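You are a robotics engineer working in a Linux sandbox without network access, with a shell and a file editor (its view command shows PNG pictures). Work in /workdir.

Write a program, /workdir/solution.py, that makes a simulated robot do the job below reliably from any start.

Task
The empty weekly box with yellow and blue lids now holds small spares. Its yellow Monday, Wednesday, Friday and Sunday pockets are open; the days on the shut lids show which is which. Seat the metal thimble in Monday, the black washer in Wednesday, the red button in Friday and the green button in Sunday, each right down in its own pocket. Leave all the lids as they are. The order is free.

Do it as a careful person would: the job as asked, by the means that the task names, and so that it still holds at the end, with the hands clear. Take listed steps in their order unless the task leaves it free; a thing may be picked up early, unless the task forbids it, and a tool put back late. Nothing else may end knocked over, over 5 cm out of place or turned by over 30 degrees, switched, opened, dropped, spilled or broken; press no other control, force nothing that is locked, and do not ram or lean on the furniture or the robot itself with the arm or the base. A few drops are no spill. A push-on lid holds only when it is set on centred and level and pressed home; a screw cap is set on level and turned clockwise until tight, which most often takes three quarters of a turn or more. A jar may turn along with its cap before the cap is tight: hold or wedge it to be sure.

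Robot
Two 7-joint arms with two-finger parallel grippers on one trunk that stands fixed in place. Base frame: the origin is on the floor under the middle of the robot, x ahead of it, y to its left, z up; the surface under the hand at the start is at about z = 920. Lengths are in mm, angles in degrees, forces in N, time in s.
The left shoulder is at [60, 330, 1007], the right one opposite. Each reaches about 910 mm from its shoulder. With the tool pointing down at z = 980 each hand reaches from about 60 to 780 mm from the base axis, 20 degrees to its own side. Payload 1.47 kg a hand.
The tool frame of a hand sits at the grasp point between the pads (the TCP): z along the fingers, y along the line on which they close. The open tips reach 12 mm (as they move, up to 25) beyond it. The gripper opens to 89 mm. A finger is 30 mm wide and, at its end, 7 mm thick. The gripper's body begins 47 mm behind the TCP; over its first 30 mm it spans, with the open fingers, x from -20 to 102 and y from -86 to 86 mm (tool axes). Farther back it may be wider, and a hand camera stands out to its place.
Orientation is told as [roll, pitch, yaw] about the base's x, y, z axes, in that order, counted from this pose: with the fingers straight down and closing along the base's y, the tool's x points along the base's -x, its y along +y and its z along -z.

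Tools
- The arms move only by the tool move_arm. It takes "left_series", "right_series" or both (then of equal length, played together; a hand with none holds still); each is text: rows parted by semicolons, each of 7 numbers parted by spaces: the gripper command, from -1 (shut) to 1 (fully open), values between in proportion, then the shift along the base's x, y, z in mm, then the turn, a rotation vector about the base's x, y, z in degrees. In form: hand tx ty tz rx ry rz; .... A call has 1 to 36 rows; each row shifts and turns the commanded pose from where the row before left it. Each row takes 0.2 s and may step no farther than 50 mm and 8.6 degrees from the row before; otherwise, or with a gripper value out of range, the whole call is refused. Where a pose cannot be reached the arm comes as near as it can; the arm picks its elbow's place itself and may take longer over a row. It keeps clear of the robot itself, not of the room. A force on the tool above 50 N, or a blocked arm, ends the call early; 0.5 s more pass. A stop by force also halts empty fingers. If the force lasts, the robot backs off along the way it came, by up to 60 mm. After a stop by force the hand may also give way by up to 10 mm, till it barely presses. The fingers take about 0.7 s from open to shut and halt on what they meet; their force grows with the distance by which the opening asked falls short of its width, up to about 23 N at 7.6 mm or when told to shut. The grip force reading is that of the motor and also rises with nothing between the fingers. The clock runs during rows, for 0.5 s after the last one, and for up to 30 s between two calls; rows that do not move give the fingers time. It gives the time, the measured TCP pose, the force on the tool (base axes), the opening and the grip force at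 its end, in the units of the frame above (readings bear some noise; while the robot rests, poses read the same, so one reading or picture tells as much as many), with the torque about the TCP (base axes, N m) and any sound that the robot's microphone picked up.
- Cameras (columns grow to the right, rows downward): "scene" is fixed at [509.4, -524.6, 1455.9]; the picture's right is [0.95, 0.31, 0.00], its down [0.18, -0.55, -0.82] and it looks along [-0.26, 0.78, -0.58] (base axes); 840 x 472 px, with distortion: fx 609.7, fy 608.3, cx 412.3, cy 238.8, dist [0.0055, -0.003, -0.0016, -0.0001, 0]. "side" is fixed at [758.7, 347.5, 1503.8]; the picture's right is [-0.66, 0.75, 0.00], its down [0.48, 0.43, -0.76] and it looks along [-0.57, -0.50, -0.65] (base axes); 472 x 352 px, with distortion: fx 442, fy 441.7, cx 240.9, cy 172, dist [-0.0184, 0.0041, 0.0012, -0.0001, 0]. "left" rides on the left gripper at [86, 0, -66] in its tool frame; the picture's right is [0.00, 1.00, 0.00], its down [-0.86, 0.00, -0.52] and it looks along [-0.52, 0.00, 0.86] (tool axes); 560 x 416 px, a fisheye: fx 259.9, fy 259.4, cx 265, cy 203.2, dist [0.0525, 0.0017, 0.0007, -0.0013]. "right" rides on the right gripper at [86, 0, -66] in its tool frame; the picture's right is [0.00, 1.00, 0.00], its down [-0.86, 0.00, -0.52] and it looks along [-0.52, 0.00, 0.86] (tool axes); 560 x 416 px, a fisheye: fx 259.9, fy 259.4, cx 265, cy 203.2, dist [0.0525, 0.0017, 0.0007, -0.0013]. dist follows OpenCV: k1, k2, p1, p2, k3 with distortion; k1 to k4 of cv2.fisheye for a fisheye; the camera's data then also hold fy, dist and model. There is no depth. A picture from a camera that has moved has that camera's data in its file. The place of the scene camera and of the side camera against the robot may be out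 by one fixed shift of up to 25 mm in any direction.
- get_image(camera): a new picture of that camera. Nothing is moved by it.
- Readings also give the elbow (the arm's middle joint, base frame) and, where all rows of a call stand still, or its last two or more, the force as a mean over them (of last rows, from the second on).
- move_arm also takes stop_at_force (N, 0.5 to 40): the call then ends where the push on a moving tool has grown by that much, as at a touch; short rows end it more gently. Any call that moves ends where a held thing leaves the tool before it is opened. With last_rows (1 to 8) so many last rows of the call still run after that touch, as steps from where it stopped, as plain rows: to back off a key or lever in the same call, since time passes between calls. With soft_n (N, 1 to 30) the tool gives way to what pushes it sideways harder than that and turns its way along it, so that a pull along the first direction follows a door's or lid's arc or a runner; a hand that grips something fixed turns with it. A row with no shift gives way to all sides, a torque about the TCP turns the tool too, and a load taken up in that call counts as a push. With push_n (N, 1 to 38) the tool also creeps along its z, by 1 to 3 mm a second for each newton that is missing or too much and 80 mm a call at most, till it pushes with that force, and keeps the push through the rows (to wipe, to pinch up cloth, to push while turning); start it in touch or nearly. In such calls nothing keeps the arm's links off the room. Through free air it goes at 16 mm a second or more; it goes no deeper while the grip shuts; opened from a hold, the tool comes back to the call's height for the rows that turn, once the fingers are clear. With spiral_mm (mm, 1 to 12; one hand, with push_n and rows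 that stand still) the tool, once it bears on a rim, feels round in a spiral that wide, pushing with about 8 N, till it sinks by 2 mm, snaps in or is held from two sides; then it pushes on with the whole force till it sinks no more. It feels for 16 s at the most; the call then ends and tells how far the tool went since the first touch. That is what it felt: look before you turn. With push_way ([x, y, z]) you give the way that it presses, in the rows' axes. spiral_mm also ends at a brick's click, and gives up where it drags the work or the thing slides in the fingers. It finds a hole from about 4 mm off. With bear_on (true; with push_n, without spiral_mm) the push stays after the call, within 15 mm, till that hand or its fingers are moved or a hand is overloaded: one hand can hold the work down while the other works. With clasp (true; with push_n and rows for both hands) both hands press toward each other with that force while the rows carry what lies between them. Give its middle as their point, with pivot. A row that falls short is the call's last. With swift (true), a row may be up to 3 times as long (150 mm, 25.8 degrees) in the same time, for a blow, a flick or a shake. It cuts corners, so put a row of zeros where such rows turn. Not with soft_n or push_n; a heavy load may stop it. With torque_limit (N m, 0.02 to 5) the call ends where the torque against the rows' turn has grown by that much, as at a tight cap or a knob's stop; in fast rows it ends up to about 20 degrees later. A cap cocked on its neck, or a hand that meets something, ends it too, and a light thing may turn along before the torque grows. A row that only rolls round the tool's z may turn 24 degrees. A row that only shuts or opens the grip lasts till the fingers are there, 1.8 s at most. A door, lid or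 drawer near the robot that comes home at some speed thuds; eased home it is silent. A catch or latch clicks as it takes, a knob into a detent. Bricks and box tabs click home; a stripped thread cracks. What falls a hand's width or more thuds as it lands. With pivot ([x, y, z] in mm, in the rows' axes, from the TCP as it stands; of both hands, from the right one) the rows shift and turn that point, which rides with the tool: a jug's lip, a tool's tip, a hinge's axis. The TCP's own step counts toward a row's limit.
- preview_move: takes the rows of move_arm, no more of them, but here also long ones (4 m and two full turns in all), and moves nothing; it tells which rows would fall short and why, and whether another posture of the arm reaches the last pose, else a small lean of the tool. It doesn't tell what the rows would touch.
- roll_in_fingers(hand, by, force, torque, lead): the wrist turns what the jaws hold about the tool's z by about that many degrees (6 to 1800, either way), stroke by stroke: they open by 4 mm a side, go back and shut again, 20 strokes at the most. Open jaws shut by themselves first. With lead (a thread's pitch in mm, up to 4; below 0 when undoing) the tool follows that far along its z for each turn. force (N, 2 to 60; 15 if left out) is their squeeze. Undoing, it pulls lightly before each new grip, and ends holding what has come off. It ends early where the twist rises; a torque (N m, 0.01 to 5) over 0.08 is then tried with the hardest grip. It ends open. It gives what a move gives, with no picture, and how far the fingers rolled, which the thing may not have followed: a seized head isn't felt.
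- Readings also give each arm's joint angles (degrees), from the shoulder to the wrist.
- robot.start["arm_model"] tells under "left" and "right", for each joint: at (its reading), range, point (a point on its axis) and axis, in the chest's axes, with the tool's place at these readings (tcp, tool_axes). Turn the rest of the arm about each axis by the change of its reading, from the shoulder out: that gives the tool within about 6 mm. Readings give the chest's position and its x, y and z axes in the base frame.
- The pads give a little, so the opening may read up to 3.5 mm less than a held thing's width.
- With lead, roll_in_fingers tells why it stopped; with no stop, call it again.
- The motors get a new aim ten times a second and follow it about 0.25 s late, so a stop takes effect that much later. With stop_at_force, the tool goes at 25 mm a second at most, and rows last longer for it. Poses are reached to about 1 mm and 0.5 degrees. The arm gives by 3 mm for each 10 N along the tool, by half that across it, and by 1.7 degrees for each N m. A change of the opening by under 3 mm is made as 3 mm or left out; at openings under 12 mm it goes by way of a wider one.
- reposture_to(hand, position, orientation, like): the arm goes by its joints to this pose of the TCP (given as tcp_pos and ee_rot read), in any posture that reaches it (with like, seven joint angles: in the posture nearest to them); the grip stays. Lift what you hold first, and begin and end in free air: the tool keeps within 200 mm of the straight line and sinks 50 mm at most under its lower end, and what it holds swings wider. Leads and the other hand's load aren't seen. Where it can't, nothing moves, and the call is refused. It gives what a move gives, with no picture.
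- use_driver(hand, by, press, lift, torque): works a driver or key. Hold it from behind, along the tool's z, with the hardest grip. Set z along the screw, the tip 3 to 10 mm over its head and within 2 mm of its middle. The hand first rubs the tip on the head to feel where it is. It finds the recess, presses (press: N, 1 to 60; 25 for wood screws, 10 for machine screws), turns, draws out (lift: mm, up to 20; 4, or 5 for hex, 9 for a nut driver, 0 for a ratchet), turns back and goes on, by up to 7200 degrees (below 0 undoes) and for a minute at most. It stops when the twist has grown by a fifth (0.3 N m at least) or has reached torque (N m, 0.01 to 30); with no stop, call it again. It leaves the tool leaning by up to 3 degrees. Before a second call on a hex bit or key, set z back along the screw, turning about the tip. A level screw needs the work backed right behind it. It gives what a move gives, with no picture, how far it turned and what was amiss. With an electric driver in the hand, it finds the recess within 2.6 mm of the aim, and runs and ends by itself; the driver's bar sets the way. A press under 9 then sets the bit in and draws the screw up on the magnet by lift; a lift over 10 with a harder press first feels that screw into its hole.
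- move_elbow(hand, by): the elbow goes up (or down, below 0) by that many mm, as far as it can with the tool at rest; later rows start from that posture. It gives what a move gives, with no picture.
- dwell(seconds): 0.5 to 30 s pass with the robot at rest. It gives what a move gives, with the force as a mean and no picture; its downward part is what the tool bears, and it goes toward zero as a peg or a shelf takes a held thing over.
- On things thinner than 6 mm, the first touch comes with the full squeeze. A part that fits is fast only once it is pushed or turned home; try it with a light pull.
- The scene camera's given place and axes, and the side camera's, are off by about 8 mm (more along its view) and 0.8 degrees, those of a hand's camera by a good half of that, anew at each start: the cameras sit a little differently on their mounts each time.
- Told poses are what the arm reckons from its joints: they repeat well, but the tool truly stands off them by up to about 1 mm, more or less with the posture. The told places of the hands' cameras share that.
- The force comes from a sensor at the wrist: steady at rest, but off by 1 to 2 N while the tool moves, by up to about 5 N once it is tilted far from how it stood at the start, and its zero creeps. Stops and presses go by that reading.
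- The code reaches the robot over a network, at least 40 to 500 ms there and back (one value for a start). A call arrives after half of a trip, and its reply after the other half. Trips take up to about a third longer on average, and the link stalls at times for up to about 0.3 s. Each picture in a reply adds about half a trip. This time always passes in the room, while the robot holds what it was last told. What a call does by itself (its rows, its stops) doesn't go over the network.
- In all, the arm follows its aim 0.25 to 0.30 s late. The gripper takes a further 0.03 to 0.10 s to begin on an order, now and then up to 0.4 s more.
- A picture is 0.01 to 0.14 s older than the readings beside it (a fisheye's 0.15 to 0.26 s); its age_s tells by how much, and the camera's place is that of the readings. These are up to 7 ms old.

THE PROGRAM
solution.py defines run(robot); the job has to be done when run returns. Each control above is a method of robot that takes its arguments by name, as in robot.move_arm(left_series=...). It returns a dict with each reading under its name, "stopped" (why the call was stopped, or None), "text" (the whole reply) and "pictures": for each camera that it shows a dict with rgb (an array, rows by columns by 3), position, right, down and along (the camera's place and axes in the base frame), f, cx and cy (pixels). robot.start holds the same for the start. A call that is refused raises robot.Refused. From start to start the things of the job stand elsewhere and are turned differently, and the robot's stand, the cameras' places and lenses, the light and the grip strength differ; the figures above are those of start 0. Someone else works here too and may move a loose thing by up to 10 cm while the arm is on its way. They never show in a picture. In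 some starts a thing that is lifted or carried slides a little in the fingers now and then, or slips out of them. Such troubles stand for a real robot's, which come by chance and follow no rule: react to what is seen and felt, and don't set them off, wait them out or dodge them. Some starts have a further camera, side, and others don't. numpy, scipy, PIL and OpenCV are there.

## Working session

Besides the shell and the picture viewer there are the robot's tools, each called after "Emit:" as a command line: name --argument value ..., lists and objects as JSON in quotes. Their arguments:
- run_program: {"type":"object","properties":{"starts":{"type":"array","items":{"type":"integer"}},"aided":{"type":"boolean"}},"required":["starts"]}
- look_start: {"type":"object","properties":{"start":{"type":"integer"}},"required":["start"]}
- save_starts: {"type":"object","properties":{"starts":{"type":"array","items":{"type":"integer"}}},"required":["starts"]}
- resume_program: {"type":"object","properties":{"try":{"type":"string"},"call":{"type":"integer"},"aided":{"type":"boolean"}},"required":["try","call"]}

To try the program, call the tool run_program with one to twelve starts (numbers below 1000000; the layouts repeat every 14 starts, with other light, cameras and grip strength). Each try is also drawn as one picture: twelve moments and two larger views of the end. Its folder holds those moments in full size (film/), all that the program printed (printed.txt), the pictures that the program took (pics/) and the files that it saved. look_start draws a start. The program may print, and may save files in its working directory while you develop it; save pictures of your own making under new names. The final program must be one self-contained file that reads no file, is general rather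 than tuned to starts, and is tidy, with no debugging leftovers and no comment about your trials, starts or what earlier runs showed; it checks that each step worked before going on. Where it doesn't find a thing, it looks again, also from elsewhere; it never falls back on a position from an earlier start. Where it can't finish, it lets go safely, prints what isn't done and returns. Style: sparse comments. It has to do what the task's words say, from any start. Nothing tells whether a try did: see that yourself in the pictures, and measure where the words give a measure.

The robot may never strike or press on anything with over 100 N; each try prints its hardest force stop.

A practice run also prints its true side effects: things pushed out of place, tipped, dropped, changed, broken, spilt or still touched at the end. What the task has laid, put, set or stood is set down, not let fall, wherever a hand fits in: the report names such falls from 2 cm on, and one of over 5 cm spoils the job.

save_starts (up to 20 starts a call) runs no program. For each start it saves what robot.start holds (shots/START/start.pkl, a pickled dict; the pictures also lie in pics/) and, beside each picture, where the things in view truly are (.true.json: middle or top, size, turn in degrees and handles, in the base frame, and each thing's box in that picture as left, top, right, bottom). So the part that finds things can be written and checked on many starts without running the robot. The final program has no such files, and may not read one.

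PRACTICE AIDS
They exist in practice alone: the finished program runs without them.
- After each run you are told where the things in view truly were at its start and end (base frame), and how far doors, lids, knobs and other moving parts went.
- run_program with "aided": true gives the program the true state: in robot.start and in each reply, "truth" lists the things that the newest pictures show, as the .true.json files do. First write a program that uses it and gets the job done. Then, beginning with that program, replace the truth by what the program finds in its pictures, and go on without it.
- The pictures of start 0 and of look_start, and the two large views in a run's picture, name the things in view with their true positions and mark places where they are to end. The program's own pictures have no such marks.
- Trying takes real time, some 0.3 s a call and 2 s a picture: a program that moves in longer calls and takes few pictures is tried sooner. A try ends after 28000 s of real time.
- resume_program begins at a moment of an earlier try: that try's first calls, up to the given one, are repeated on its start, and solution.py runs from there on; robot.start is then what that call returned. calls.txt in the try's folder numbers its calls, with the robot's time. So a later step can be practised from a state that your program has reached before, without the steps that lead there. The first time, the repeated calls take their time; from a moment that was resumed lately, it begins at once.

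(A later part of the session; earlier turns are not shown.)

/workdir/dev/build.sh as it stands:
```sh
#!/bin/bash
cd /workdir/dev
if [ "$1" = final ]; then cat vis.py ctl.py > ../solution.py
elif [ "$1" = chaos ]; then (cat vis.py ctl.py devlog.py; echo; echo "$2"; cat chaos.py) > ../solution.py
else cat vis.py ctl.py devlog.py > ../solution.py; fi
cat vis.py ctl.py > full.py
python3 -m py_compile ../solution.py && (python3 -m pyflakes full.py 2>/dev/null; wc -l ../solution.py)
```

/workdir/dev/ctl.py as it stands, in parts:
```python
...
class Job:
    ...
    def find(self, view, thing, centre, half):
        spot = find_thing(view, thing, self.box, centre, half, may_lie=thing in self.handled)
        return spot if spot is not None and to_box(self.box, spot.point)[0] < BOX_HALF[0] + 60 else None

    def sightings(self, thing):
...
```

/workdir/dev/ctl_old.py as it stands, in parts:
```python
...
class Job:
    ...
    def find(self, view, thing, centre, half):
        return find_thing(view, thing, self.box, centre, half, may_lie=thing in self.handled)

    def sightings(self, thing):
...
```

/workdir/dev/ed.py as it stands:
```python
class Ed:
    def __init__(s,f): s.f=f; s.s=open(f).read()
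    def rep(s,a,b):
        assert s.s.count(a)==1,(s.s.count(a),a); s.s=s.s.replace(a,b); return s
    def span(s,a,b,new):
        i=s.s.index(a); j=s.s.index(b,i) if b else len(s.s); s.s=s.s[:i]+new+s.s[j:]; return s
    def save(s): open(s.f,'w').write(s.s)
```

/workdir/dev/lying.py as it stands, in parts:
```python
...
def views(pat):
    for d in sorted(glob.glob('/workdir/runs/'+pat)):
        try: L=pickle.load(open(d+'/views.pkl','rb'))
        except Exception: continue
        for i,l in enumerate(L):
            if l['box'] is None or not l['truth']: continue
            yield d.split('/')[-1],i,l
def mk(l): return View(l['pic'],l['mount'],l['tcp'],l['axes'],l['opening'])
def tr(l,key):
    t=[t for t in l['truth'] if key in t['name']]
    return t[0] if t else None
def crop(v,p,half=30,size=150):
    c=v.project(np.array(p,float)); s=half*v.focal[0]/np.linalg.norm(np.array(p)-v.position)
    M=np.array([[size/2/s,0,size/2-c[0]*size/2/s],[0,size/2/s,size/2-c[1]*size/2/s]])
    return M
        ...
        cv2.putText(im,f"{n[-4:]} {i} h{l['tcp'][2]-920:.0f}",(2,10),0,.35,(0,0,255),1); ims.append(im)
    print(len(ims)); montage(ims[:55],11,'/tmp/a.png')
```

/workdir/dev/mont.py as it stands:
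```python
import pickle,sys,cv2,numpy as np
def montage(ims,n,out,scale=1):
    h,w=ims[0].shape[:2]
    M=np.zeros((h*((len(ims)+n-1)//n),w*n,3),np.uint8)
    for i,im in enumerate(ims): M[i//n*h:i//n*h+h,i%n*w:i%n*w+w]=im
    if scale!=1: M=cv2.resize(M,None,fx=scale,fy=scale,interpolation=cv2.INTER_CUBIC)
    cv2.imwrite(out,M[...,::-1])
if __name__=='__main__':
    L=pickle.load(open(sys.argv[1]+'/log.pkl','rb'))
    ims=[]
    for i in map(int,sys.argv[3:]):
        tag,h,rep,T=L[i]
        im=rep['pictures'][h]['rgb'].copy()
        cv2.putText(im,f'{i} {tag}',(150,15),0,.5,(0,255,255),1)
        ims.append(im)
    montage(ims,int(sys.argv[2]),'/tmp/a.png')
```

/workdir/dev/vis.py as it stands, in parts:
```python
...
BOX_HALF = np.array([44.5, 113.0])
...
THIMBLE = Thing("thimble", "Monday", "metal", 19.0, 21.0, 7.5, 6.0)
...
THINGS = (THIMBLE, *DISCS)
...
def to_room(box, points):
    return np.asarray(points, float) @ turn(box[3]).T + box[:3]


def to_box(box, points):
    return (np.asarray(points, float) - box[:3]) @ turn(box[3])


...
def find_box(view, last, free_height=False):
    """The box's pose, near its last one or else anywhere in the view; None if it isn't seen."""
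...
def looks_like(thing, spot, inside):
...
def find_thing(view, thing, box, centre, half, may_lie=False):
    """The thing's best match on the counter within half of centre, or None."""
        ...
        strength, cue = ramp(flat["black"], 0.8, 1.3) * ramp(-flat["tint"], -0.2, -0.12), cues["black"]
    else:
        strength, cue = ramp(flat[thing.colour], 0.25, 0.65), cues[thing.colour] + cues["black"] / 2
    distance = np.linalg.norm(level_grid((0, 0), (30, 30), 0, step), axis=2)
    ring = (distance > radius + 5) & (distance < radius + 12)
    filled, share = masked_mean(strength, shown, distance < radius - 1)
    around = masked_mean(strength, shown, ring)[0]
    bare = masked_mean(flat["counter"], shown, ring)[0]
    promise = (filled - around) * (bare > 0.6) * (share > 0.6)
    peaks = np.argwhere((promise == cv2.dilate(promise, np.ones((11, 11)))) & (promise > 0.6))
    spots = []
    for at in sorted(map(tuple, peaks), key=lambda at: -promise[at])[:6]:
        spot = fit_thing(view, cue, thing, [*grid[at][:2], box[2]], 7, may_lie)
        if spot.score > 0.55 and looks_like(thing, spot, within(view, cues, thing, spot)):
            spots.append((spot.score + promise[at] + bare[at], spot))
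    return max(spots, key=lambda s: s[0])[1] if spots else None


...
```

```bash
cd /workdir/dev && python3 - <<'EOF'
from ed import Ed
v=Ed('vis.py')
v.rep('''    promise = (filled - around) * (bare > 0.6) * (share > 0.6)
''','''    behind = to_box(box, grid)[..., 0] - BOX_HALF[0]
    promise = (filled - around) * (bare > 0.6) * (share > 0.6) * (behind < 60)
''')
v.rep('''        if spot.score > 0.55 and looks_like(''','''        # The thimble's outline is faint, but in the shade behind the box only a clear one counts.
        needed = 0.55 if thing is THIMBLE and behind[at] < 0 else 0.78
        if spot.score > needed and looks_like(''')
v.save()
c=Ed('ctl.py')
c.rep('''        spot = find_thing(view, thing, self.box, centre, half, may_lie=thing in self.handled)
        return spot if spot is not None and to_box(self.box, spot.point)[0] < BOX_HALF[0] + 60 else None
''','''        return find_thing(view, thing, self.box, centre, half, may_lie=thing in self.handled)
''')
c.save()
EOF
cat > t_regress.py <<'EOF'
# re-run the finder on every logged survey / hover view that has the truth
from lying import *
import collections, sys
from multiprocessing import Pool
KEY={'thimble':'thimble','black washer':'washer','red button':'red coat','green button':'green coat'}
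def job(d):
    out=[]
    try: L=pickle.load(open(d+'/views.pkl','rb'))
    except Exception: return out
    for i,l in enumerate(L):
        if not l['truth'] or l['box'] is None or l['tag'].split('/')[0] not in('sightings','hover_over'): continue
        v=mk(l); b=find_box(v,l['box']); b=l['box'] if b is None else b
        for th in THINGS:
            t=tr(l,KEY[th.name]); sv=l['tag'].startswith('sight')
            s=find_thing(v,th,b,to_room(b,[-100,0,0]) if sv else l['tcp'],(190,400) if sv else (130,130),may_lie=th is THIMBLE)
            if s is None: continue
            e=np.linalg.norm(s.point[:2]-t['centre'][:2]) if t else 999
            out.append((th.name,e<12,round(s.score,2),d[-13:],i,np.round(to_box(b,s.point)[:2]).tolist(),s.heading,t and np.round(to_box(b,t['centre'])).tolist()))
    return out
if __name__=='__main__':
    with Pool(8) as p: R=sum(p.map(job,sorted(glob.glob('/workdir/runs/023*')+glob.glob('/workdir/runs/026*')+glob.glob('/workdir/runs/017*'))),[])
    for th in THINGS:
        print(th.name,'true',sum(r[0]==th.name and r[1] for r in R),sorted(r[2] for r in R if r[0]==th.name and r[1])[:8])
        f=[r for r in R if r[0]==th.name and not r[1]]; print('  false',len(f))
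        for r in f[:25]: print('     ',*r[2:])
EOF
nproc; time python3 t_regress.py
```

```text
2
thimble true 256 [0.56, 0.56, 0.56, 0.57, 0.57, 0.58, 0.58, 0.58]
  false 41
      0.56 017_start4201 37 [-318.0, 106.0] 100 [-28.0, 98.0, 11.0]
      0.57 017_start4201 55 [-199.0, -14.0] 0 [-27.0, 97.0, 11.0]
      0.81 017_start4605 43 [-105.0, -191.0] 260 [-27.0, 98.0, 17.0]
      0.83 017_start4605 80 [-205.0, -370.0] None [-27.0, 96.0, 12.0]
      0.84 017_start4605 98 [-201.0, -369.0] None [-27.0, 97.0, 12.0]
      0.71 017_start4807 84 [-201.0, -373.0] None [-15.0, 99.0, 12.0]
      0.79 017_start4807 112 [72.0, 125.0] 240 [-15.0, 102.0, 16.0]
      0.69 017_start4807 117 [-204.0, -375.0] 260 [-12.0, 95.0, 13.0]
      0.84 017_start4908 26 [-203.0, -372.0] 100 [-26.0, 92.0, 9.0]
      0.86 017_start4908 36 [-203.0, -373.0] 100 [-26.0, 92.0, 10.0]
      0.85 017_start4908 95 [-203.0, -370.0] 100 [-25.0, 92.0, 9.0]
      0.83 017_start4908 101 [-203.0, -369.0] 100 [-25.0, 92.0, 9.0]
      0.56 017_start4908 109 [-225.0, 330.0] 180 [-28.0, 94.0, 9.0]
      0.82 017_start5312 20 [77.0, 34.0] 200 [-68.0, 83.0, 8.0]
      0.71 017_start5312 21 [36.0, 123.0] 200 [-68.0, 83.0, 8.0]
      0.75 017_start5312 68 [-199.0, -369.0] None [-70.0, 82.0, 8.0]
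      0.56 017_start5312 69 [-231.0, -447.0] 0 [-69.0, 80.0, 8.0]
      0.62 017_start5312 78 [-109.0, -195.0] 260 [-68.0, 82.0, 6.0]
      0.76 017_start5312 105 [-50.0, 94.0] 20 [-63.0, 87.0, 6.0]
      0.56 017_start5312 109 [-74.0, 81.0] 320 [-61.0, 88.0, 8.0]
      0.73 017_start5312 110 [-73.0, 80.0] 80 [-63.0, 88.0, 8.0]
      0.56 017_start5312 113 [-202.0, -19.0] 0 [-62.0, 88.0, 8.0]
      0.77 017_start5312 126 [-72.0, 76.0] 100 [-62.0, 88.0, 8.0]
      0.7 017_start5312 179 [-198.0, -370.0] None [-62.0, 94.0, 8.0]
      0.74 017_start5312 180 [-72.0, 82.0] 100 [-61.0, 93.0, 8.0]
black washer true 289 [0.97, 0.98, 0.98, 0.98, 0.98, 0.99, 0.99, 0.99]
  false 5
      0.8 017_start4605 67 [81.0, 102.0] None [-45.0, 30.0, 24.0]
      0.83 017_start4605 80 [76.0, 91.0] None [-43.0, 29.0, 20.0]
      0.8 017_start5312 109 [75.0, 93.0] None [-24.0, 35.0, 4.0]
      0.81 017_start5312 125 [73.0, 91.0] None [-24.0, 35.0, 4.0]
      0.79 017_start5312 179 [74.0, 98.0] None [-23.0, 33.0, 4.0]
red button true 416 [0.8, 0.92, 0.93, 0.94, 0.94, 0.94, 0.94, 0.95]
  false 0
green button true 389 [0.94, 0.95, 0.96, 0.97, 0.97, 0.97, 0.97, 0.97]
  false 0
real	2m39.300s
user	4m47.526s
sys	0m23.387s
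```

```bash
cd /workdir/dev && python3 - <<'EOF'
from lying import *
from mont import montage
ims=[]
for run,i,p in (('017_start4605',80,(-205,-370)),('017_start4908',26,(-203,-372)),('017_start4605',43,(-105,-191)),('017_start4807',112,(72,125)),('017_start5312',20,(77,34)),('017_start5312',21,(36,123)),('017_start4605',80,(76,91)),('017_start5312',109,(75,93)),('017_start4201',37,(-318,106)),('017_start4201',55,(-199,-14)),('017_start4908',109,(-225,330)),('017_start5312',69,(-231,-447))):
    l=pickle.load(open(f'/workdir/runs/{run}/views.pkl','rb'))[i]; v=mk(l)
    im=cv2.warpAffine(l['pic']['rgb'],crop(v,to_room(l['box'],[*p,5]),70,240),(240,240),flags=cv2.INTER_CUBIC); cv2.putText(im,f"{run[-4:]} {i} {p}",(2,14),0,.5,(0,0,255),1); ims.append(im)
montage(ims,4,'/tmp/a.png')
EOF
```

```text
(no output)
```

View /tmp/a.png

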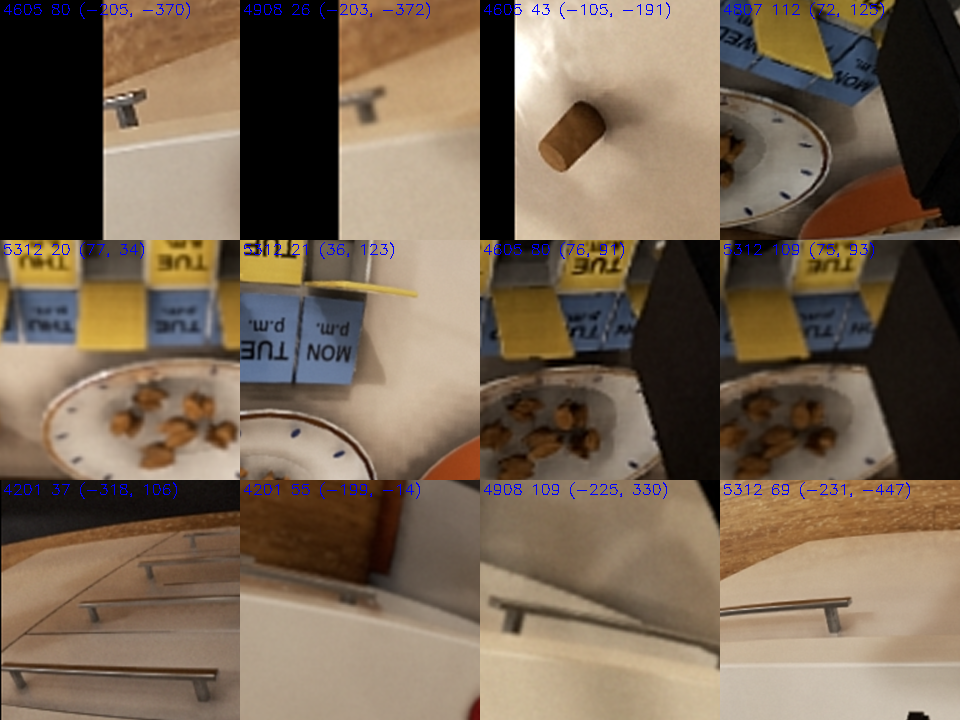

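```bash
cd /workdir/dev && cp vis.py vis_ok2.py && cp ctl.py ctl_ok2.py && ./build.sh
```

```text
969 ../solution.py
```

Emit:
run_program --starts '[6001,6102,6203,6304,6405,6506,6607,6708,6809,6910,7011,7112]'

```text
start 6001: the program ran to its end; ended at 489 s after 385 calls; force stops 0; side effects: none; picture: runs/027_start6001/film.png
truly, at the start (base frame, mm): thimble middle [362.0, 69.0, 930.0], turned 26.0 degrees; monday morning cell top [519.0, 96.0, 922.0], turned -90.0 degrees; tap washer middle [392.0, -6.0, 922.0], turned 109.0 degrees; wednesday morning cell top [519.0, 32.0, 922.0], turned -90.0 degrees; red coat button middle [453.0, 20.0, 922.0], turned 0.0 degrees; friday morning cell top [519.0, -32.0, 922.0], turned -90.0 degrees; green coat button middle [411.0, -67.0, 922.0], turned 22.0 degrees; sunday morning cell top [519.0, -96.0, 922.0], turned -90.0 degrees; bottle cork middle [430.0, -220.0, 937.0], turned -90.0 degrees; monday morning lid middle [535.0, 96.0, 960.0], turned to 85.0 degrees (shut 0.0, open 85.0); sunday morning lid middle [535.0, -96.0, 960.0], turned to 85.0 degrees (shut 0.0, open 85.0); tuesday morning lid middle [517.0, 64.0, 939.0], turned to -0.0 degrees (shut 0.0, open 85.0); wednesday morning lid middle [535.0, 32.0, 960.0], turned to 85.0 degrees (shut 0.0, open 85.0); saturday morning lid middle [517.0, -64.0, 939.0], turned to -0.0 degrees (shut 0.0, open 85.0); friday morning lid middle [535.0, -32.0, 960.0], turned to 85.0 degrees (shut 0.0, open 85.0); monday evening lid middle [564.0, 96.0, 939.0], turned to -0.0 degrees (shut 0.0, open 85.0)
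truly, at the end (base frame, mm): thimble middle [514.0, 93.0, 932.0], turned 27.0 degrees; monday morning cell top [519.0, 96.0, 922.0], turned -90.0 degrees; tap washer middle [518.0, 32.0, 924.0], turned 110.0 degrees; wednesday morning cell top [519.0, 32.0, 922.0], turned -90.0 degrees; red coat button middle [518.0, -33.0, 924.0], turned -2.0 degrees; friday morning cell top [519.0, -32.0, 922.0], turned -90.0 degrees; green coat button middle [514.0, -84.0, 934.0], turned -3.0 degrees; sunday morning cell top [519.0, -96.0, 922.0], turned -90.0 degrees; bottle cork middle [430.0, -220.0, 937.0], turned -90.0 degrees; kitchen scale tare button middle [424.0, 645.0, 939.0], slid to -0.0 (shut 0.0, open 2.0); brass pestle middle [623.0, -238.0, 936.0], turned 179.0 degrees; sunday morning lid middle [535.0, -96.0, 960.0], turned to 85.0 degrees (shut 0.0, open 85.0); monday morning lid middle [535.0, 96.0, 960.0], turned to 85.0 degrees (shut 0.0, open 85.0); chilled lamb cube middle [651.0, 450.0, 937.0], turned 180.0 degrees; sour cherry middle [662.0, -451.0, 934.0], turned 139.0 degrees; walnut middle [662.0, 282.0, 939.0], turned -144.0 degrees
truly, parts that move: monday morning lid turns from 0 (shut) to 85 (open) degrees: 85 at the start, 85 to 85 on the way, 85 at the end; sunday morning lid turns from 0 (shut) to 85 (open) degrees: 85 at the start, 85 to 85 on the way, 85 at the end; tuesday morning lid turns from 0 (shut) to 85 (open) degrees: -0 at the start, -0 to -0 on the way, -0 at the end; wednesday morning lid turns from 0 (shut) to 85 (open) degrees: 85 at the start, 85 to 85 on the way, 85 at the end; saturday morning lid turns from 0 (shut) to 85 (open) degrees: -0 at the start, -0 to -0 on the way, -0 at the end; friday morning lid turns from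 0 (shut) to 85 (open) degrees: 85 at the start, 85 to 85 on the way, 85 at the end; monday evening lid turns from 0 (shut) to 85 (open) degrees: -0 at the start, -0 to -0 on the way, -0 at the end; thursday morning lid turns from 0 (shut) to 85 (open) degrees: -0 at the start, -0 to -0 on the way, -0 at the end
green button: it was not found
green button: it was not found
Not done: the green button is not seated in Sunday.

start 6102: the program ran to its end; ended at 163 s after 128 calls; force stops 0; side effects: none; picture: runs/027_start6102/film.png
truly, at the start (base frame, mm): thimble middle [494.0, 184.0, 930.0], turned 57.0 degrees; monday morning cell top [519.0, 96.0, 922.0], turned -90.0 degrees; tap washer middle [402.0, -14.0, 922.0], turned -92.0 degrees; wednesday morning cell top [519.0, 32.0, 922.0], turned -90.0 degrees; red coat button middle [385.0, 91.0, 922.0], turned 64.0 degrees; friday morning cell top [519.0, -32.0, 922.0], turned -90.0 degrees; green coat button middle [449.0, -168.0, 922.0], turned 41.0 degrees; sunday morning cell top [519.0, -96.0, 922.0], turned -90.0 degrees; bottle cork middle [430.0, -220.0, 937.0], turned -90.0 degrees; sunday morning lid middle [535.0, -96.0, 960.0], turned to 85.0 degrees (shut 0.0, open 85.0); saturday morning lid middle [516.0, -64.0, 939.0], turned to -0.0 degrees (shut 0.0, open 85.0); friday morning lid middle [535.0, -32.0, 960.0], turned to 85.0 degrees (shut 0.0, open 85.0); thursday morning lid middle [517.0, 0.0, 939.0], turned to -0.0 degrees (shut 0.0, open 85.0); sunday evening lid middle [563.0, -96.0, 939.0], turned to -0.0 degrees (shut 0.0, open 85.0); saturday evening lid middle [563.0, -64.0, 939.0], turned to -0.0 degrees (shut 0.0, open 85.0); monday morning lid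 middle [535.0, 96.0, 960.0], turned to 85.0 degrees (shut 0.0, open 85.0)
truly, at the end (base frame, mm): thimble middle [518.0, 97.0, 932.0], turned 63.0 degrees; monday morning cell top [519.0, 96.0, 922.0], turned -90.0 degrees; tap washer middle [519.0, 32.0, 924.0], turned -92.0 degrees; wednesday morning cell top [519.0, 32.0, 922.0], turned -90.0 degrees; red coat button middle [518.0, -32.0, 924.0], turned 62.0 degrees; friday morning cell top [519.0, -32.0, 922.0], turned -90.0 degrees; green coat button middle [518.0, -96.0, 924.0], turned 46.0 degrees; sunday morning cell top [519.0, -96.0, 922.0], turned -90.0 degrees; bottle cork middle [430.0, -220.0, 937.0], turned -90.0 degrees; kitchen scale tare button middle [424.0, 645.0, 939.0], slid to -0.0 (shut 0.0, open 2.0); brass pestle middle [622.0, -238.0, 936.0], turned 179.0 degrees; monday morning lid middle [535.0, 96.0, 960.0], turned to 85.0 degrees (shut 0.0, open 85.0); sunday morning lid middle [535.0, -96.0, 960.0], turned to 85.0 degrees (shut 0.0, open 85.0); chilled lamb cube middle [651.0, 450.0, 937.0], turned 180.0 degrees; sour cherry middle [662.0, -451.0, 934.0], turned 139.0 degrees; walnut middle [662.0, 281.0, 939.0], turned -144.0 degrees
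truly, parts that move: sunday morning lid turns from 0 (shut) to 85 (open) degrees: 85 at the start, 85 to 85 on the way, 85 at the end; saturday morning lid turns from 0 (shut) to 85 (open) degrees: -0 at the start, -0 to -0 on the way, -0 at the end; friday morning lid turns from 0 (shut) to 85 (open) degrees: 85 at the start, 85 to 85 on the way, 85 at the end; thursday morning lid turns from 0 (shut) to 85 (open) degrees: -0 at the start, -0 to -0 on the way, -0 at the end; sunday evening lid turns from 0 (shut) to 85 (open) degrees: -0 at the start, -0 to -0 on the way, -0 at the end; saturday evening lid turns from 0 (shut) to 85 (open) degrees: -0 at the start, -0 to -0 on the way, -0 at the end; monday morning lid turns from 0 (shut) to 85 (open) degrees: 85 at the start, 85 to 85 on the way, 85 at the end; tuesday morning lid turns from 0 (shut) to 85 (open) degrees: -0 at the start, -0 to -0 on the way, -0 at the end
All four things are seated.

start 6203: the program ran to its end; ended at 160 s after 130 calls; force stops 0; side effects: none; picture: runs/027_start6203/film.png
truly, at the start (base frame, mm): thimble middle [425.0, 266.0, 930.0], turned 46.0 degrees; monday morning cell top [469.0, 146.0, 922.0], turned -90.0 degrees; tap washer middle [356.0, 12.0, 922.0], turned 59.0 degrees; wednesday morning cell top [469.0, 82.0, 922.0], turned -90.0 degrees; red coat button middle [342.0, 171.0, 922.0], turned 39.0 degrees; friday morning cell top [469.0, 18.0, 922.0], turned -90.0 degrees; green coat button middle [396.0, -31.0, 922.0], turned 47.0 degrees; sunday morning cell top [469.0, -46.0, 922.0], turned -90.0 degrees; sunday morning lid middle [485.0, -46.0, 960.0], turned to 85.0 degrees (shut 0.0, open 85.0); bottle cork middle [380.0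, -170.0, 937.0], turned -90.0 degrees; saturday morning lid middle [467.0, -14.0, 939.0], turned to -0.0 degrees (shut 0.0, open 85.0); friday morning lid middle [485.0, 18.0, 960.0], turned to 85.0 degrees (shut 0.0, open 85.0); sunday evening lid middle [514.0, -46.0, 939.0], turned to -0.0 degrees (shut 0.0, open 85.0); saturday evening lid middle [514.0, -14.0, 939.0], turned to -0.0 degrees (shut 0.0, open 85.0); thursday morning lid middle [467.0, 50.0, 939.0], turned to -0.0 degrees (shut 0.0, open 85.0); friday evening lid middle [514.0, 18.0, 939.0], turned to -0.0 degrees (shut 0.0, open 85.0)
truly, at the end (base frame, mm): thimble middle [468.0, 146.0, 932.0], turned 40.0 degrees; monday morning cell top [469.0, 146.0, 922.0], turned -90.0 degrees; tap washer middle [469.0, 83.0, 924.0], turned 61.0 degrees; wednesday morning cell top [469.0, 82.0, 922.0], turned -90.0 degrees; red coat button middle [468.0, 17.0, 924.0], turned 53.0 degrees; friday morning cell top [469.0, 18.0, 922.0], turned -90.0 degrees; green coat button middle [467.0, -46.0, 924.0], turned 45.0 degrees; sunday morning cell top [469.0, -46.0, 922.0], turned -90.0 degrees; bottle cork middle [380.0, -170.0, 937.0], turned -90.0 degrees; monday morning lid middle [485.0, 146.0, 960.0], turned to 85.0 degrees (shut 0.0, open 85.0); walnut middle [598.0, 288.0, 939.0], turned -72.0 degrees; tuesday morning lid middle [466.0, 114.0, 939.0], turned to -0.0 degrees (shut 0.0, open 85.0); walnut middle [612.0, 332.0, 939.0], turned -144.0 degrees; sour cherry middle [612.0, -401.0, 934.0], turned 139.0 degrees; monday evening lid middle [513.0, 146.0, 939.0], turned to -0.0 degrees (shut 0.0, open 85.0); sour cherry middle [614.0, -427.0, 934.0], turned -119.0 degrees
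truly, parts that move: sunday morning lid turns from 0 (shut) to 85 (open) degrees: 85 at the start, 85 to 85 on the way, 85 at the end; saturday morning lid turns from 0 (shut) to 85 (open) degrees: -0 at the start, -0 to -0 on the way, -0 at the end; friday morning lid turns from 0 (shut) to 85 (open) degrees: 85 at the start, 85 to 85 on the way, 85 at the end; sunday evening lid turns from 0 (shut) to 85 (open) degrees: -0 at the start, -0 to -0 on the way, -0 at the end; saturday evening lid turns from 0 (shut) to 85 (open) degrees: -0 at the start, -0 to -0 on the way, -0 at the end; thursday morning lid turns from 0 (shut) to 85 (open) degrees: -0 at the start, -0 to -0 on the way, -0 at the end; friday evening lid turns from 0 (shut) to 85 (open) degrees: -0 at the start, -0 to -0 on the way, -0 at the end; monday morning lid turns from 0 (shut) to 85 (open) degrees: 85 at the start, 85 to 85 on the way, 85 at the end
red button: it is no longer where it was seen
All four things are seated.

start 6304: the program ran to its end; ended at 190 s after 129 calls; force stops 0; side effects: none; picture: runs/027_start6304/film.png
truly, at the start (base frame, mm): thimble middle [434.0, 131.0, 930.0], turned -52.0 degrees; monday morning cell top [569.0, 46.0, 922.0], turned -90.0 degrees; tap washer middle [467.0, -32.0, 922.0], turned -148.0 degrees; wednesday morning cell top [569.0, -18.0, 922.0], turned -90.0 degrees; red coat button middle [431.0, 40.0, 922.0], turned -146.0 degrees; friday morning cell top [569.0, -82.0, 922.0], turned -90.0 degrees; green coat button middle [567.0, -195.0, 922.0], turned 115.0 degrees; sunday morning cell top [569.0, -146.0, 922.0], turned -90.0 degrees; bottle cork middle [480.0, -270.0, 937.0], turned -90.0 degrees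; monday morning lid middle [585.0, 46.0, 960.0], turned to 85.0 degrees (shut 0.0, open 85.0); sunday morning lid middle [585.0, -146.0, 960.0], turned to 85.0 degrees (shut 0.0, open 85.0); saturday morning lid middle [566.0, -114.0, 939.0], turned to -0.0 degrees (shut 0.0, open 85.0); tuesday morning lid middle [567.0, 14.0, 939.0], turned to -0.0 degrees (shut 0.0, open 85.0); friday morning lid middle [585.0, -82.0, 960.0], turned to 85.0 degrees (shut 0.0, open 85.0); wednesday morning lid middle [585.0, -18.0, 960.0], turned to 85.0 degrees (shut 0.0, open 85.0); thursday morning lid middle [566.0, -50.0, 939.0], turned to -0.0 degrees (shut 0.0, open 85.0)
truly, at the end (base frame, mm): thimble middle [562.0, 50.0, 932.0], turned -52.0 degrees; monday morning cell top [569.0, 46.0, 922.0], turned -90.0 degrees; tap washer middle [570.0, -18.0, 924.0], turned -152.0 degrees; wednesday morning cell top [569.0, -18.0, 922.0], turned -90.0 degrees; red coat button middle [564.0, -81.0, 924.0], turned -146.0 degrees; friday morning cell top [569.0, -82.0, 922.0], turned -90.0 degrees; green coat button middle [566.0, -143.0, 924.0], turned -155.0 degrees; sunday morning cell top [569.0, -146.0, 922.0], turned -90.0 degrees; bottle cork middle [480.0, -270.0, 937.0], turned -90.0 degrees; sunday morning lid middle [585.0, -146.0, 960.0], turned to 85.0 degrees (shut 0.0, open 85.0); saturday morning lid middle [566.0, -114.0, 939.0], turned to -0.0 degrees (shut 0.0, open 85.0); kitchen scale middle [560.0, 650.0, 929.0], turned -90.0 degrees; brass pestle middle [672.0, -288.0, 936.0], turned 179.0 degrees; sunday evening lid middle [613.0, -146.0, 939.0], turned to -0.0 degrees (shut 0.0, open 85.0)
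truly, parts that move: monday morning lid turns from 0 (shut) to 85 (open) degrees: 85 at the start, 85 to 85 on the way, 85 at the end; sunday morning lid turns from 0 (shut) to 85 (open) degrees: 85 at the start, 85 to 85 on the way, 85 at the end; saturday morning lid turns from 0 (shut) to 85 (open) degrees: -0 at the start, -0 to -0 on the way, -0 at the end; tuesday morning lid turns from 0 (shut) to 85 (open) degrees: -0 at the start, -0 to -0 on the way, -0 at the end; friday morning lid turns from 0 (shut) to 85 (open) degrees: 85 at the start, 85 to 85 on the way, 85 at the end; wednesday morning lid turns from 0 (shut) to 85 (open) degrees: 85 at the start, 85 to 85 on the way, 85 at the end; thursday morning lid turns from 0 (shut) to 85 (open) degrees: -0 at the start, -0 to -0 on the way, -0 at the end; monday evening lid turns from 0 (shut) to 85 (open) degrees: -0 at the start, -0 to -0 on the way, -0 at the end
All four things are seated.

start 6405: the program ran to its end; ended at 157 s after 141 calls; force stops 0; side effects: none; picture: runs/027_start6405/film.png
truly, at the start (base frame, mm): thimble middle [405.0, 95.0, 930.0], turned 120.0 degrees; monday morning cell top [519.0, 96.0, 922.0], turned -90.0 degrees; tap washer middle [389.0, 28.0, 922.0], turned 75.0 degrees; wednesday morning cell top [519.0, 32.0, 922.0], turned -90.0 degrees; red coat button middle [463.0, 47.0, 922.0], turned -81.0 degrees; friday morning cell top [519.0, -32.0, 922.0], turned -90.0 degrees; green coat button middle [394.0, -11.0, 922.0], turned 47.0 degrees; sunday morning cell top [519.0, -96.0, 922.0], turned -90.0 degrees; bottle cork middle [430.0, -220.0, 937.0], turned -90.0 degrees; sunday morning lid middle [535.0, -96.0, 960.0],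 turned to 85.0 degrees (shut 0.0, open 85.0); saturday morning lid middle [516.0, -64.0, 939.0], turned to -0.0 degrees (shut 0.0, open 85.0); friday morning lid middle [535.0, -32.0, 960.0], turned to 85.0 degrees (shut 0.0, open 85.0); thursday morning lid middle [517.0, 0.0, 939.0], turned to -0.0 degrees (shut 0.0, open 85.0); sunday evening lid middle [563.0, -96.0, 939.0], turned to -0.0 degrees (shut 0.0, open 85.0); saturday evening lid middle [563.0, -64.0, 939.0], turned to -0.0 degrees (shut 0.0, open 85.0); wednesday morning lid middle [535.0, 32.0, 960.0], turned to 85.0 degrees (shut 0.0, open 85.0)
truly, at the end (base frame, mm): thimble middle [515.0, 93.0, 932.0], turned 129.0 degrees; monday morning cell top [519.0, 96.0, 922.0], turned -90.0 degrees; tap washer middle [518.0, 31.0, 924.0], turned 105.0 degrees; wednesday morning cell top [519.0, 32.0, 922.0], turned -90.0 degrees; red coat button middle [518.0, -30.0, 924.0], turned -80.0 degrees; friday morning cell top [519.0, -32.0, 922.0], turned -90.0 degrees; green coat button middle [518.0, -97.0, 924.0], turned 46.0 degrees; sunday morning cell top [519.0, -96.0, 922.0], turned -90.0 degrees; bottle cork middle [430.0, -220.0, 937.0], turned -90.0 degrees; kitchen scale tare button middle [424.0, 645.0, 939.0], slid to -0.0 (shut 0.0, open 2.0); brass pestle middle [622.0, -238.0, 936.0], turned 179.0 degrees; sunday morning lid middle [535.0, -96.0, 960.0], turned to 85.0 degrees (shut 0.0, open 85.0); monday morning lid middle [535.0, 96.0, 960.0], turned to 85.0 degrees (shut 0.0, open 85.0); chilled lamb cube middle [651.0, 450.0, 937.0], turned 180.0 degrees; sour cherry middle [662.0, -451.0, 934.0], turned 139.0 degrees; walnut middle [662.0, 281.0, 939.0], turned -144.0 degrees
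truly, parts that move: sunday morning lid turns from 0 (shut) to 85 (open) degrees: 85 at the start, 85 to 85 on the way, 85 at the end; saturday morning lid turns from 0 (shut) to 85 (open) degrees: -0 at the start, -0 to -0 on the way, -0 at the end; friday morning lid turns from 0 (shut) to 85 (open) degrees: 85 at the start, 85 to 85 on the way, 85 at the end; thursday morning lid turns from 0 (shut) to 85 (open) degrees: -0 at the start, -0 to -0 on the way, -0 at the end; sunday evening lid turns from 0 (shut) to 85 (open) degrees: -0 at the start, -0 to -0 on the way, -0 at the end; saturday evening lid turns from 0 (shut) to 85 (open) degrees: -0 at the start, -0 to -0 on the way, -0 at the end; wednesday morning lid turns from 0 (shut) to 85 (open) degrees: 85 at the start, 85 to 85 on the way, 85 at the end; monday morning lid turns from 0 (shut) to 85 (open) degrees: 85 at the start, 85 to 85 on the way, 85 at the end
thimble: it is no longer where it was seen
All four things are seated.

start 6506: the program ran to its end; ended at 153 s after 126 calls; force stops 0; side effects: none; picture: runs/027_start6506/film.png
truly, at the start (base frame, mm): thimble middle [510.0, 155.0, 930.0], turned 163.0 degrees; monday morning cell top [569.0, 146.0, 922.0], turned -90.0 degrees; tap washer middle [435.0, 8.0, 922.0], turned 55.0 degrees; wednesday morning cell top [569.0, 82.0, 922.0], turned -90.0 degrees; red coat button middle [428.0, 80.0, 922.0], turned -87.0 degrees; friday morning cell top [569.0, 18.0, 922.0], turned -90.0 degrees; green coat button middle [501.0, -13.0, 922.0], turned -79.0 degrees; sunday morning cell top [569.0, -46.0, 922.0], turned -90.0 degrees; bottle cork middle [480.0, -170.0, 937.0], turned -90.0 degrees; sunday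 morning lid middle [585.0, -46.0, 960.0], turned to 85.0 degrees (shut 0.0, open 85.0); saturday morning lid middle [567.0, -14.0, 939.0], turned to -0.0 degrees (shut 0.0, open 85.0); friday morning lid middle [585.0, 18.0, 960.0], turned to 85.0 degrees (shut 0.0, open 85.0); sunday evening lid middle [614.0, -46.0, 939.0], turned to -0.0 degrees (shut 0.0, open 85.0); thursday morning lid middle [567.0, 50.0, 939.0], turned to -0.0 degrees (shut 0.0, open 85.0); monday morning lid middle [585.0, 146.0, 960.0], turned to 85.0 degrees (shut 0.0, open 85.0); saturday evening lid middle [614.0, -14.0, 939.0], turned to -0.0 degrees (shut 0.0, open 85.0)
truly, at the end (base frame, mm): thimble middle [567.0, 143.0, 932.0], turned 132.0 degrees; monday morning cell top [569.0, 146.0, 922.0], turned -90.0 degrees; tap washer middle [569.0, 81.0, 924.0], turned 64.0 degrees; wednesday morning cell top [569.0, 82.0, 922.0], turned -90.0 degrees; red coat button middle [566.0, 20.0, 924.0], turned -82.0 degrees; friday morning cell top [569.0, 18.0, 922.0], turned -90.0 degrees; green coat button middle [570.0, -48.0, 924.0], turned -81.0 degrees; sunday morning cell top [569.0, -46.0, 922.0], turned -90.0 degrees; bottle cork middle [480.0, -170.0, 937.0], turned -90.0 degrees; monday morning lid middle [585.0, 146.0, 960.0], turned to 85.0 degrees (shut 0.0, open 85.0); kitchen scale tare button middle [474.0, 695.0, 939.0], slid to -0.0 (shut 0.0, open 2.0); tuesday morning lid middle [566.0, 114.0, 939.0], turned to -0.0 degrees (shut 0.0, open 85.0); monday evening lid middle [613.0, 146.0, 939.0], turned to -0.0 degrees (shut 0.0, open 85.0)
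truly, parts that move: sunday morning lid turns from 0 (shut) to 85 (open) degrees: 85 at the start, 85 to 85 on the way, 85 at the end; saturday morning lid turns from 0 (shut) to 85 (open) degrees: -0 at the start, -0 to -0 on the way, -0 at the end; friday morning lid turns from 0 (shut) to 85 (open) degrees: 85 at the start, 85 to 85 on the way, 85 at the end; sunday evening lid turns from 0 (shut) to 85 (open) degrees: -0 at the start, -0 to -0 on the way, -0 at the end; thursday morning lid turns from 0 (shut) to 85 (open) degrees: -0 at the start, -0 to -0 on the way, -0 at the end; monday morning lid turns from 0 (shut) to 85 (open) degrees: 85 at the start, 85 to 85 on the way, 85 at the end; saturday evening lid turns from 0 (shut) to 85 (open) degrees: -0 at the start, -0 to -0 on the way, -0 at the end; tuesday morning lid turns from 0 (shut) to 85 (open) degrees: -0 at the start, -0 to -0 on the way, -0 at the end
All four things are seated.

start 6607: the program ran to its end; ended at 154 s after 141 calls; force stops 0; side effects: none; picture: runs/027_start6607/film.png
truly, at the start (base frame, mm): thimble middle [447.0, 24.0, 930.0], turned -38.0 degrees; monday morning cell top [569.0, 46.0, 922.0], turned -90.0 degrees; tap washer middle [509.0, -72.0, 922.0], turned -101.0 degrees; wednesday morning cell top [569.0, -18.0, 922.0], turned -90.0 degrees; red coat button middle [457.0, -36.0, 922.0], turned -18.0 degrees; friday morning cell top [569.0, -82.0, 922.0], turned -90.0 degrees; green coat button middle [577.0, -203.0, 922.0], turned -52.0 degrees; sunday morning cell top [569.0, -146.0, 922.0], turned -90.0 degrees; bottle cork middle [480.0, -270.0, 937.0], turned -90.0 degrees; sunday morning lid middle [585.0, -146.0,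 960.0], turned to 85.0 degrees (shut 0.0, open 85.0); saturday morning lid middle [567.0, -114.0, 939.0], turned to -0.0 degrees (shut 0.0, open 85.0); friday morning lid middle [585.0, -82.0, 960.0], turned to 85.0 degrees (shut 0.0, open 85.0); monday morning lid middle [585.0, 46.0, 960.0], turned to 85.0 degrees (shut 0.0, open 85.0); thursday morning lid middle [567.0, -50.0, 939.0], turned to -0.0 degrees (shut 0.0, open 85.0); wednesday morning lid middle [585.0, -18.0, 960.0], turned to 85.0 degrees (shut 0.0, open 85.0); tuesday morning lid middle [567.0, 14.0, 939.0], turned to -0.0 degrees (shut 0.0, open 85.0)
truly, at the end (base frame, mm): thimble middle [568.0, 46.0, 932.0], turned -38.0 degrees; monday morning cell top [569.0, 46.0, 922.0], turned -90.0 degrees; tap washer middle [569.0, -19.0, 924.0], turned -92.0 degrees; wednesday morning cell top [569.0, -18.0, 922.0], turned -90.0 degrees; red coat button middle [569.0, -80.0, 924.0], turned -19.0 degrees; friday morning cell top [569.0, -82.0, 922.0], turned -90.0 degrees; green coat button middle [566.0, -146.0, 924.0], turned -79.0 degrees; sunday morning cell top [569.0, -146.0, 922.0], turned -90.0 degrees; bottle cork middle [480.0, -270.0, 937.0], turned -90.0 degrees; kitchen scale tare button middle [474.0, 595.0, 939.0], slid to -0.0 (shut 0.0, open 2.0); sunday morning lid middle [585.0, -146.0, 960.0], turned to 85.0 degrees (shut 0.0, open 85.0); saturday morning lid middle [566.0, -114.0, 939.0], turned to -0.0 degrees (shut 0.0, open 85.0); kitchen scale middle [560.0, 650.0, 929.0], turned -90.0 degrees; brass pestle middle [673.0, -288.0, 936.0], turned 179.0 degrees; sunday evening lid middle [613.0, -146.0, 939.0], turned to -0.0 degrees (shut 0.0, open 85.0)
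truly, parts that move: sunday morning lid turns from 0 (shut) to 85 (open) degrees: 85 at the start, 85 to 85 on the way, 85 at the end; saturday morning lid turns from 0 (shut) to 85 (open) degrees: -0 at the start, -0 to -0 on the way, -0 at the end; friday morning lid turns from 0 (shut) to 85 (open) degrees: 85 at the start, 85 to 85 on the way, 85 at the end; monday morning lid turns from 0 (shut) to 85 (open) degrees: 85 at the start, 85 to 85 on the way, 85 at the end; thursday morning lid turns from 0 (shut) to 85 (open) degrees: -0 at the start, -0 to -0 on the way, -0 at the end; wednesday morning lid turns from 0 (shut) to 85 (open) degrees: 85 at the start, 85 to 85 on the way, 85 at the end; tuesday morning lid turns from 0 (shut) to 85 (open) degrees: -0 at the start, -0 to -0 on the way, -0 at the end; monday evening lid turns from 0 (shut) to 85 (open) degrees: -0 at the start, -0 to -0 on the way, -0 at the end
black washer: it is no longer where it was seen
All four things are seated.

start 6708: the program ran to its end; ended at 177 s after 130 calls; force stops 0; side effects: none; picture: runs/027_start6708/film.png
truly, at the start (base frame, mm): thimble middle [438.0, 20.0, 930.0], turned 72.0 degrees; monday morning cell top [569.0, 46.0, 922.0], turned -90.0 degrees; tap washer middle [447.0, -80.0, 922.0], turned -91.0 degrees; wednesday morning cell top [569.0, -18.0, 922.0], turned -90.0 degrees; red coat button middle [478.0, -37.0, 922.0], turned 76.0 degrees; friday morning cell top [569.0, -82.0, 922.0], turned -90.0 degrees; green coat button middle [451.0, -230.0, 922.0], turned 168.0 degrees; sunday morning cell top [569.0, -146.0, 922.0], turned -90.0 degrees; monday morning lid middle [585.0, 46.0, 960.0], turned to 85.0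 degrees (shut 0.0, open 85.0); tuesday morning lid middle [567.0, 14.0, 939.0], turned to -0.0 degrees (shut 0.0, open 85.0); wednesday morning lid middle [585.0, -18.0, 960.0], turned to 85.0 degrees (shut 0.0, open 85.0); thursday morning lid middle [566.0, -50.0, 939.0], turned to -0.0 degrees (shut 0.0, open 85.0); monday evening lid middle [614.0, 46.0, 939.0], turned to -0.0 degrees (shut 0.0, open 85.0); friday morning lid middle [585.0, -82.0, 960.0], turned to 85.0 degrees (shut 0.0, open 85.0); tuesday evening lid middle [614.0, 14.0, 939.0], turned to -0.0 degrees (shut 0.0, open 85.0); bottle cork middle [480.0, -270.0, 937.0], turned -90.0 degrees
truly, at the end (base frame, mm): thimble middle [566.0, 45.0, 932.0], turned 74.0 degrees; monday morning cell top [569.0, 46.0, 922.0], turned -90.0 degrees; tap washer middle [568.0, -19.0, 924.0], turned -93.0 degrees; wednesday morning cell top [569.0, -18.0, 922.0], turned -90.0 degrees; red coat button middle [570.0, -82.0, 924.0], turned 80.0 degrees; friday morning cell top [569.0, -82.0, 922.0], turned -90.0 degrees; green coat button middle [571.0, -146.0, 924.0], turned 171.0 degrees; sunday morning cell top [569.0, -146.0, 922.0], turned -90.0 degrees; bottle cork middle [480.0, -270.0, 937.0], turned -90.0 degrees; kitchen scale tare button middle [474.0, 595.0, 939.0], slid to -0.0 (shut 0.0, open 2.0); sunday morning lid middle [585.0, -146.0, 960.0], turned to 85.0 degrees (shut 0.0, open 85.0); saturday morning lid middle [566.0, -114.0, 939.0], turned to -0.0 degrees (shut 0.0, open 85.0); kitchen scale middle [560.0, 650.0, 929.0], turned -90.0 degrees; brass pestle middle [672.0, -288.0, 936.0], turned 179.0 degrees; sunday evening lid middle [613.0, -146.0, 939.0], turned to -0.0 degrees (shut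 0.0, open 85.0)
truly, parts that move: monday morning lid turns from 0 (shut) to 85 (open) degrees: 85 at the start, 85 to 85 on the way, 85 at the end; tuesday morning lid turns from 0 (shut) to 85 (open) degrees: -0 at the start, -0 to -0 on the way, -0 at the end; wednesday morning lid turns from 0 (shut) to 85 (open) degrees: 85 at the start, 85 to 85 on the way, 85 at the end; thursday morning lid turns from 0 (shut) to 85 (open) degrees: -0 at the start, -0 to -0 on the way, -0 at the end; monday evening lid turns from 0 (shut) to 85 (open) degrees: -0 at the start, -0 to -0 on the way, -0 at the end; friday morning lid turns from 0 (shut) to 85 (open) degrees: 85 at the start, 85 to 85 on the way, 85 at the end; tuesday evening lid turns from 0 (shut) to 85 (open) degrees: -0 at the start, -0 to -0 on the way, -0 at the end; wednesday evening lid turns from 0 (shut) to 85 (open) degrees: -0 at the start, -0 to -0 on the way, -0 at the end
All four things are seated.

start 6809: the program ran to its end; ended at 266 s after 255 calls; force stops 0; side effects: none; picture: runs/027_start6809/film.png
truly, at the start (base frame, mm): thimble middle [571.0, 131.0, 930.0], turned 142.0 degrees; monday morning cell top [519.0, 46.0, 922.0], turned -90.0 degrees; tap washer middle [470.0, -78.0, 922.0], turned -113.0 degrees; wednesday morning cell top [519.0, -18.0, 922.0], turned -90.0 degrees; red coat button middle [408.0, 32.0, 922.0], turned -80.0 degrees; friday morning cell top [519.0, -82.0, 922.0], turned -90.0 degrees; green coat button middle [535.0, -193.0, 922.0], turned -85.0 degrees; sunday morning cell top [519.0, -146.0, 922.0], turned -90.0 degrees; kitchen scale tare button middle [424.0, 595.0, 939.0], slid to -0.0 (shut 0.0, open 2.0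); kitchen scale middle [510.0, 650.0, 929.0], turned -90.0 degrees; bottle cork middle [430.0, -270.0, 937.0], turned -90.0 degrees; sunday morning lid middle [535.0, -146.0, 960.0], turned to 85.0 degrees (shut 0.0, open 85.0); cardamom pod middle [678.0, 570.0, 927.0], turned 180.0 degrees; saturday morning lid middle [516.0, -114.0, 939.0], turned to -0.0 degrees (shut 0.0, open 85.0); cardamom pod middle [695.0, 587.0, 927.0], turned 90.0 degrees; friday morning lid middle [535.0, -82.0, 960.0], turned to 85.0 degrees (shut 0.0, open 85.0)
truly, at the end (base frame, mm): thimble middle [521.0, 44.0, 932.0], turned 134.0 degrees; monday morning cell top [519.0, 46.0, 922.0], turned -90.0 degrees; tap washer middle [519.0, -19.0, 924.0], turned -117.0 degrees; wednesday morning cell top [519.0, -18.0, 922.0], turned -90.0 degrees; red coat button middle [517.0, -81.0, 924.0], turned -67.0 degrees; friday morning cell top [519.0, -82.0, 922.0], turned -90.0 degrees; green coat button middle [517.0, -146.0, 924.0], turned 10.0 degrees; sunday morning cell top [519.0, -146.0, 922.0], turned -90.0 degrees; bottle cork middle [430.0, -270.0, 937.0], turned -90.0 degrees; kitchen scale tare button middle [424.0, 595.0, 939.0], slid to -0.0 (shut 0.0, open 2.0); sunday morning lid middle [535.0, -146.0, 960.0], turned to 85.0 degrees (shut 0.0, open 85.0); brass pestle middle [622.0, -288.0, 936.0], turned 179.0 degrees; saturday morning lid middle [516.0, -114.0, 939.0], turned to -0.0 degrees (shut 0.0, open 85.0); kitchen scale middle [510.0, 650.0, 929.0], turned -90.0 degrees; sunday evening lid middle [563.0, -146.0, 939.0], turned to -0.0 degrees (shut 0.0, open 85.0); chilled lamb cube middle [651.0, 400.0, 937.0], turned 180.0 degrees
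truly, parts that move: kitchen scale tare button slides from 0 (shut) to 2 (open) mm: -0 at the start, -0 to -0 on the way, -0 at the end; sunday morning lid turns from 0 (shut) to 85 (open) degrees: 85 at the start, 85 to 85 on the way, 85 at the end; saturday morning lid turns from 0 (shut) to 85 (open) degrees: -0 at the start, -0 to -0 on the way, -0 at the end; friday morning lid turns from 0 (shut) to 85 (open) degrees: 85 at the start, 85 to 85 on the way, 85 at the end; wednesday morning lid turns from 0 (shut) to 85 (open) degrees: 85 at the start, 85 to 85 on the way, 85 at the end; thursday morning lid turns from 0 (shut) to 85 (open) degrees: -0 at the start, -0 to -0 on the way, -0 at the end; tuesday morning lid turns from 0 (shut) to 85 (open) degrees: -0 at the start, -0 to -0 on the way, -0 at the end; wednesday evening lid turns from 0 (shut) to 85 (open) degrees: -0 at the start, -0 to -0 on the way, -0 at the end
thimble: the left hand was stopped on its way
thimble: it slipped out of the fingers
thimble: it shifted in the fingers
thimble: it is no longer where it was seen
thimble: it slipped out of the fingers
green button: it slipped out of the fingers
All four things are seated.

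start 6910: the program ran to its end; ended at 133 s after 121 calls; force stops 0; side effects: none; picture: runs/027_start6910/film.png
truly, at the start (base frame, mm): thimble middle [380.0, 230.0, 930.0], turned -4.0 degrees; monday morning cell top [469.0, 96.0, 922.0], turned -90.0 degrees; tap washer middle [330.0, -44.0, 922.0], turned -168.0 degrees; wednesday morning cell top [469.0, 32.0, 922.0], turned -90.0 degrees; red coat button middle [335.0, 48.0, 922.0], turned 39.0 degrees; friday morning cell top [469.0, -32.0, 922.0], turned -90.0 degrees; green coat button middle [415.0, -105.0, 922.0], turned -117.0 degrees; sunday morning cell top [469.0, -96.0, 922.0], turned -90.0 degrees; monday morning lid middle [485.0, 96.0, 960.0], turned to 85.0 degrees (shut 0.0, open 85.0); sunday morning lid middle [485.0, -96.0, 960.0], turned to 85.0 degrees (shut 0.0, open 85.0); wednesday morning lid middle [485.0, 32.0, 960.0], turned to 85.0 degrees (shut 0.0, open 85.0); tuesday morning lid middle [467.0, 64.0, 939.0], turned to -0.0 degrees (shut 0.0, open 85.0); friday morning lid middle [485.0, -32.0, 960.0], turned to 85.0 degrees (shut 0.0, open 85.0); monday evening lid middle [514.0, 96.0, 939.0], turned to -0.0 degrees (shut 0.0, open 85.0); saturday morning lid middle [466.0, -64.0, 939.0], turned to -0.0 degrees (shut 0.0, open 85.0); tuesday evening lid middle [514.0, 64.0, 939.0], turned to -0.0 degrees (shut 0.0, open 85.0)
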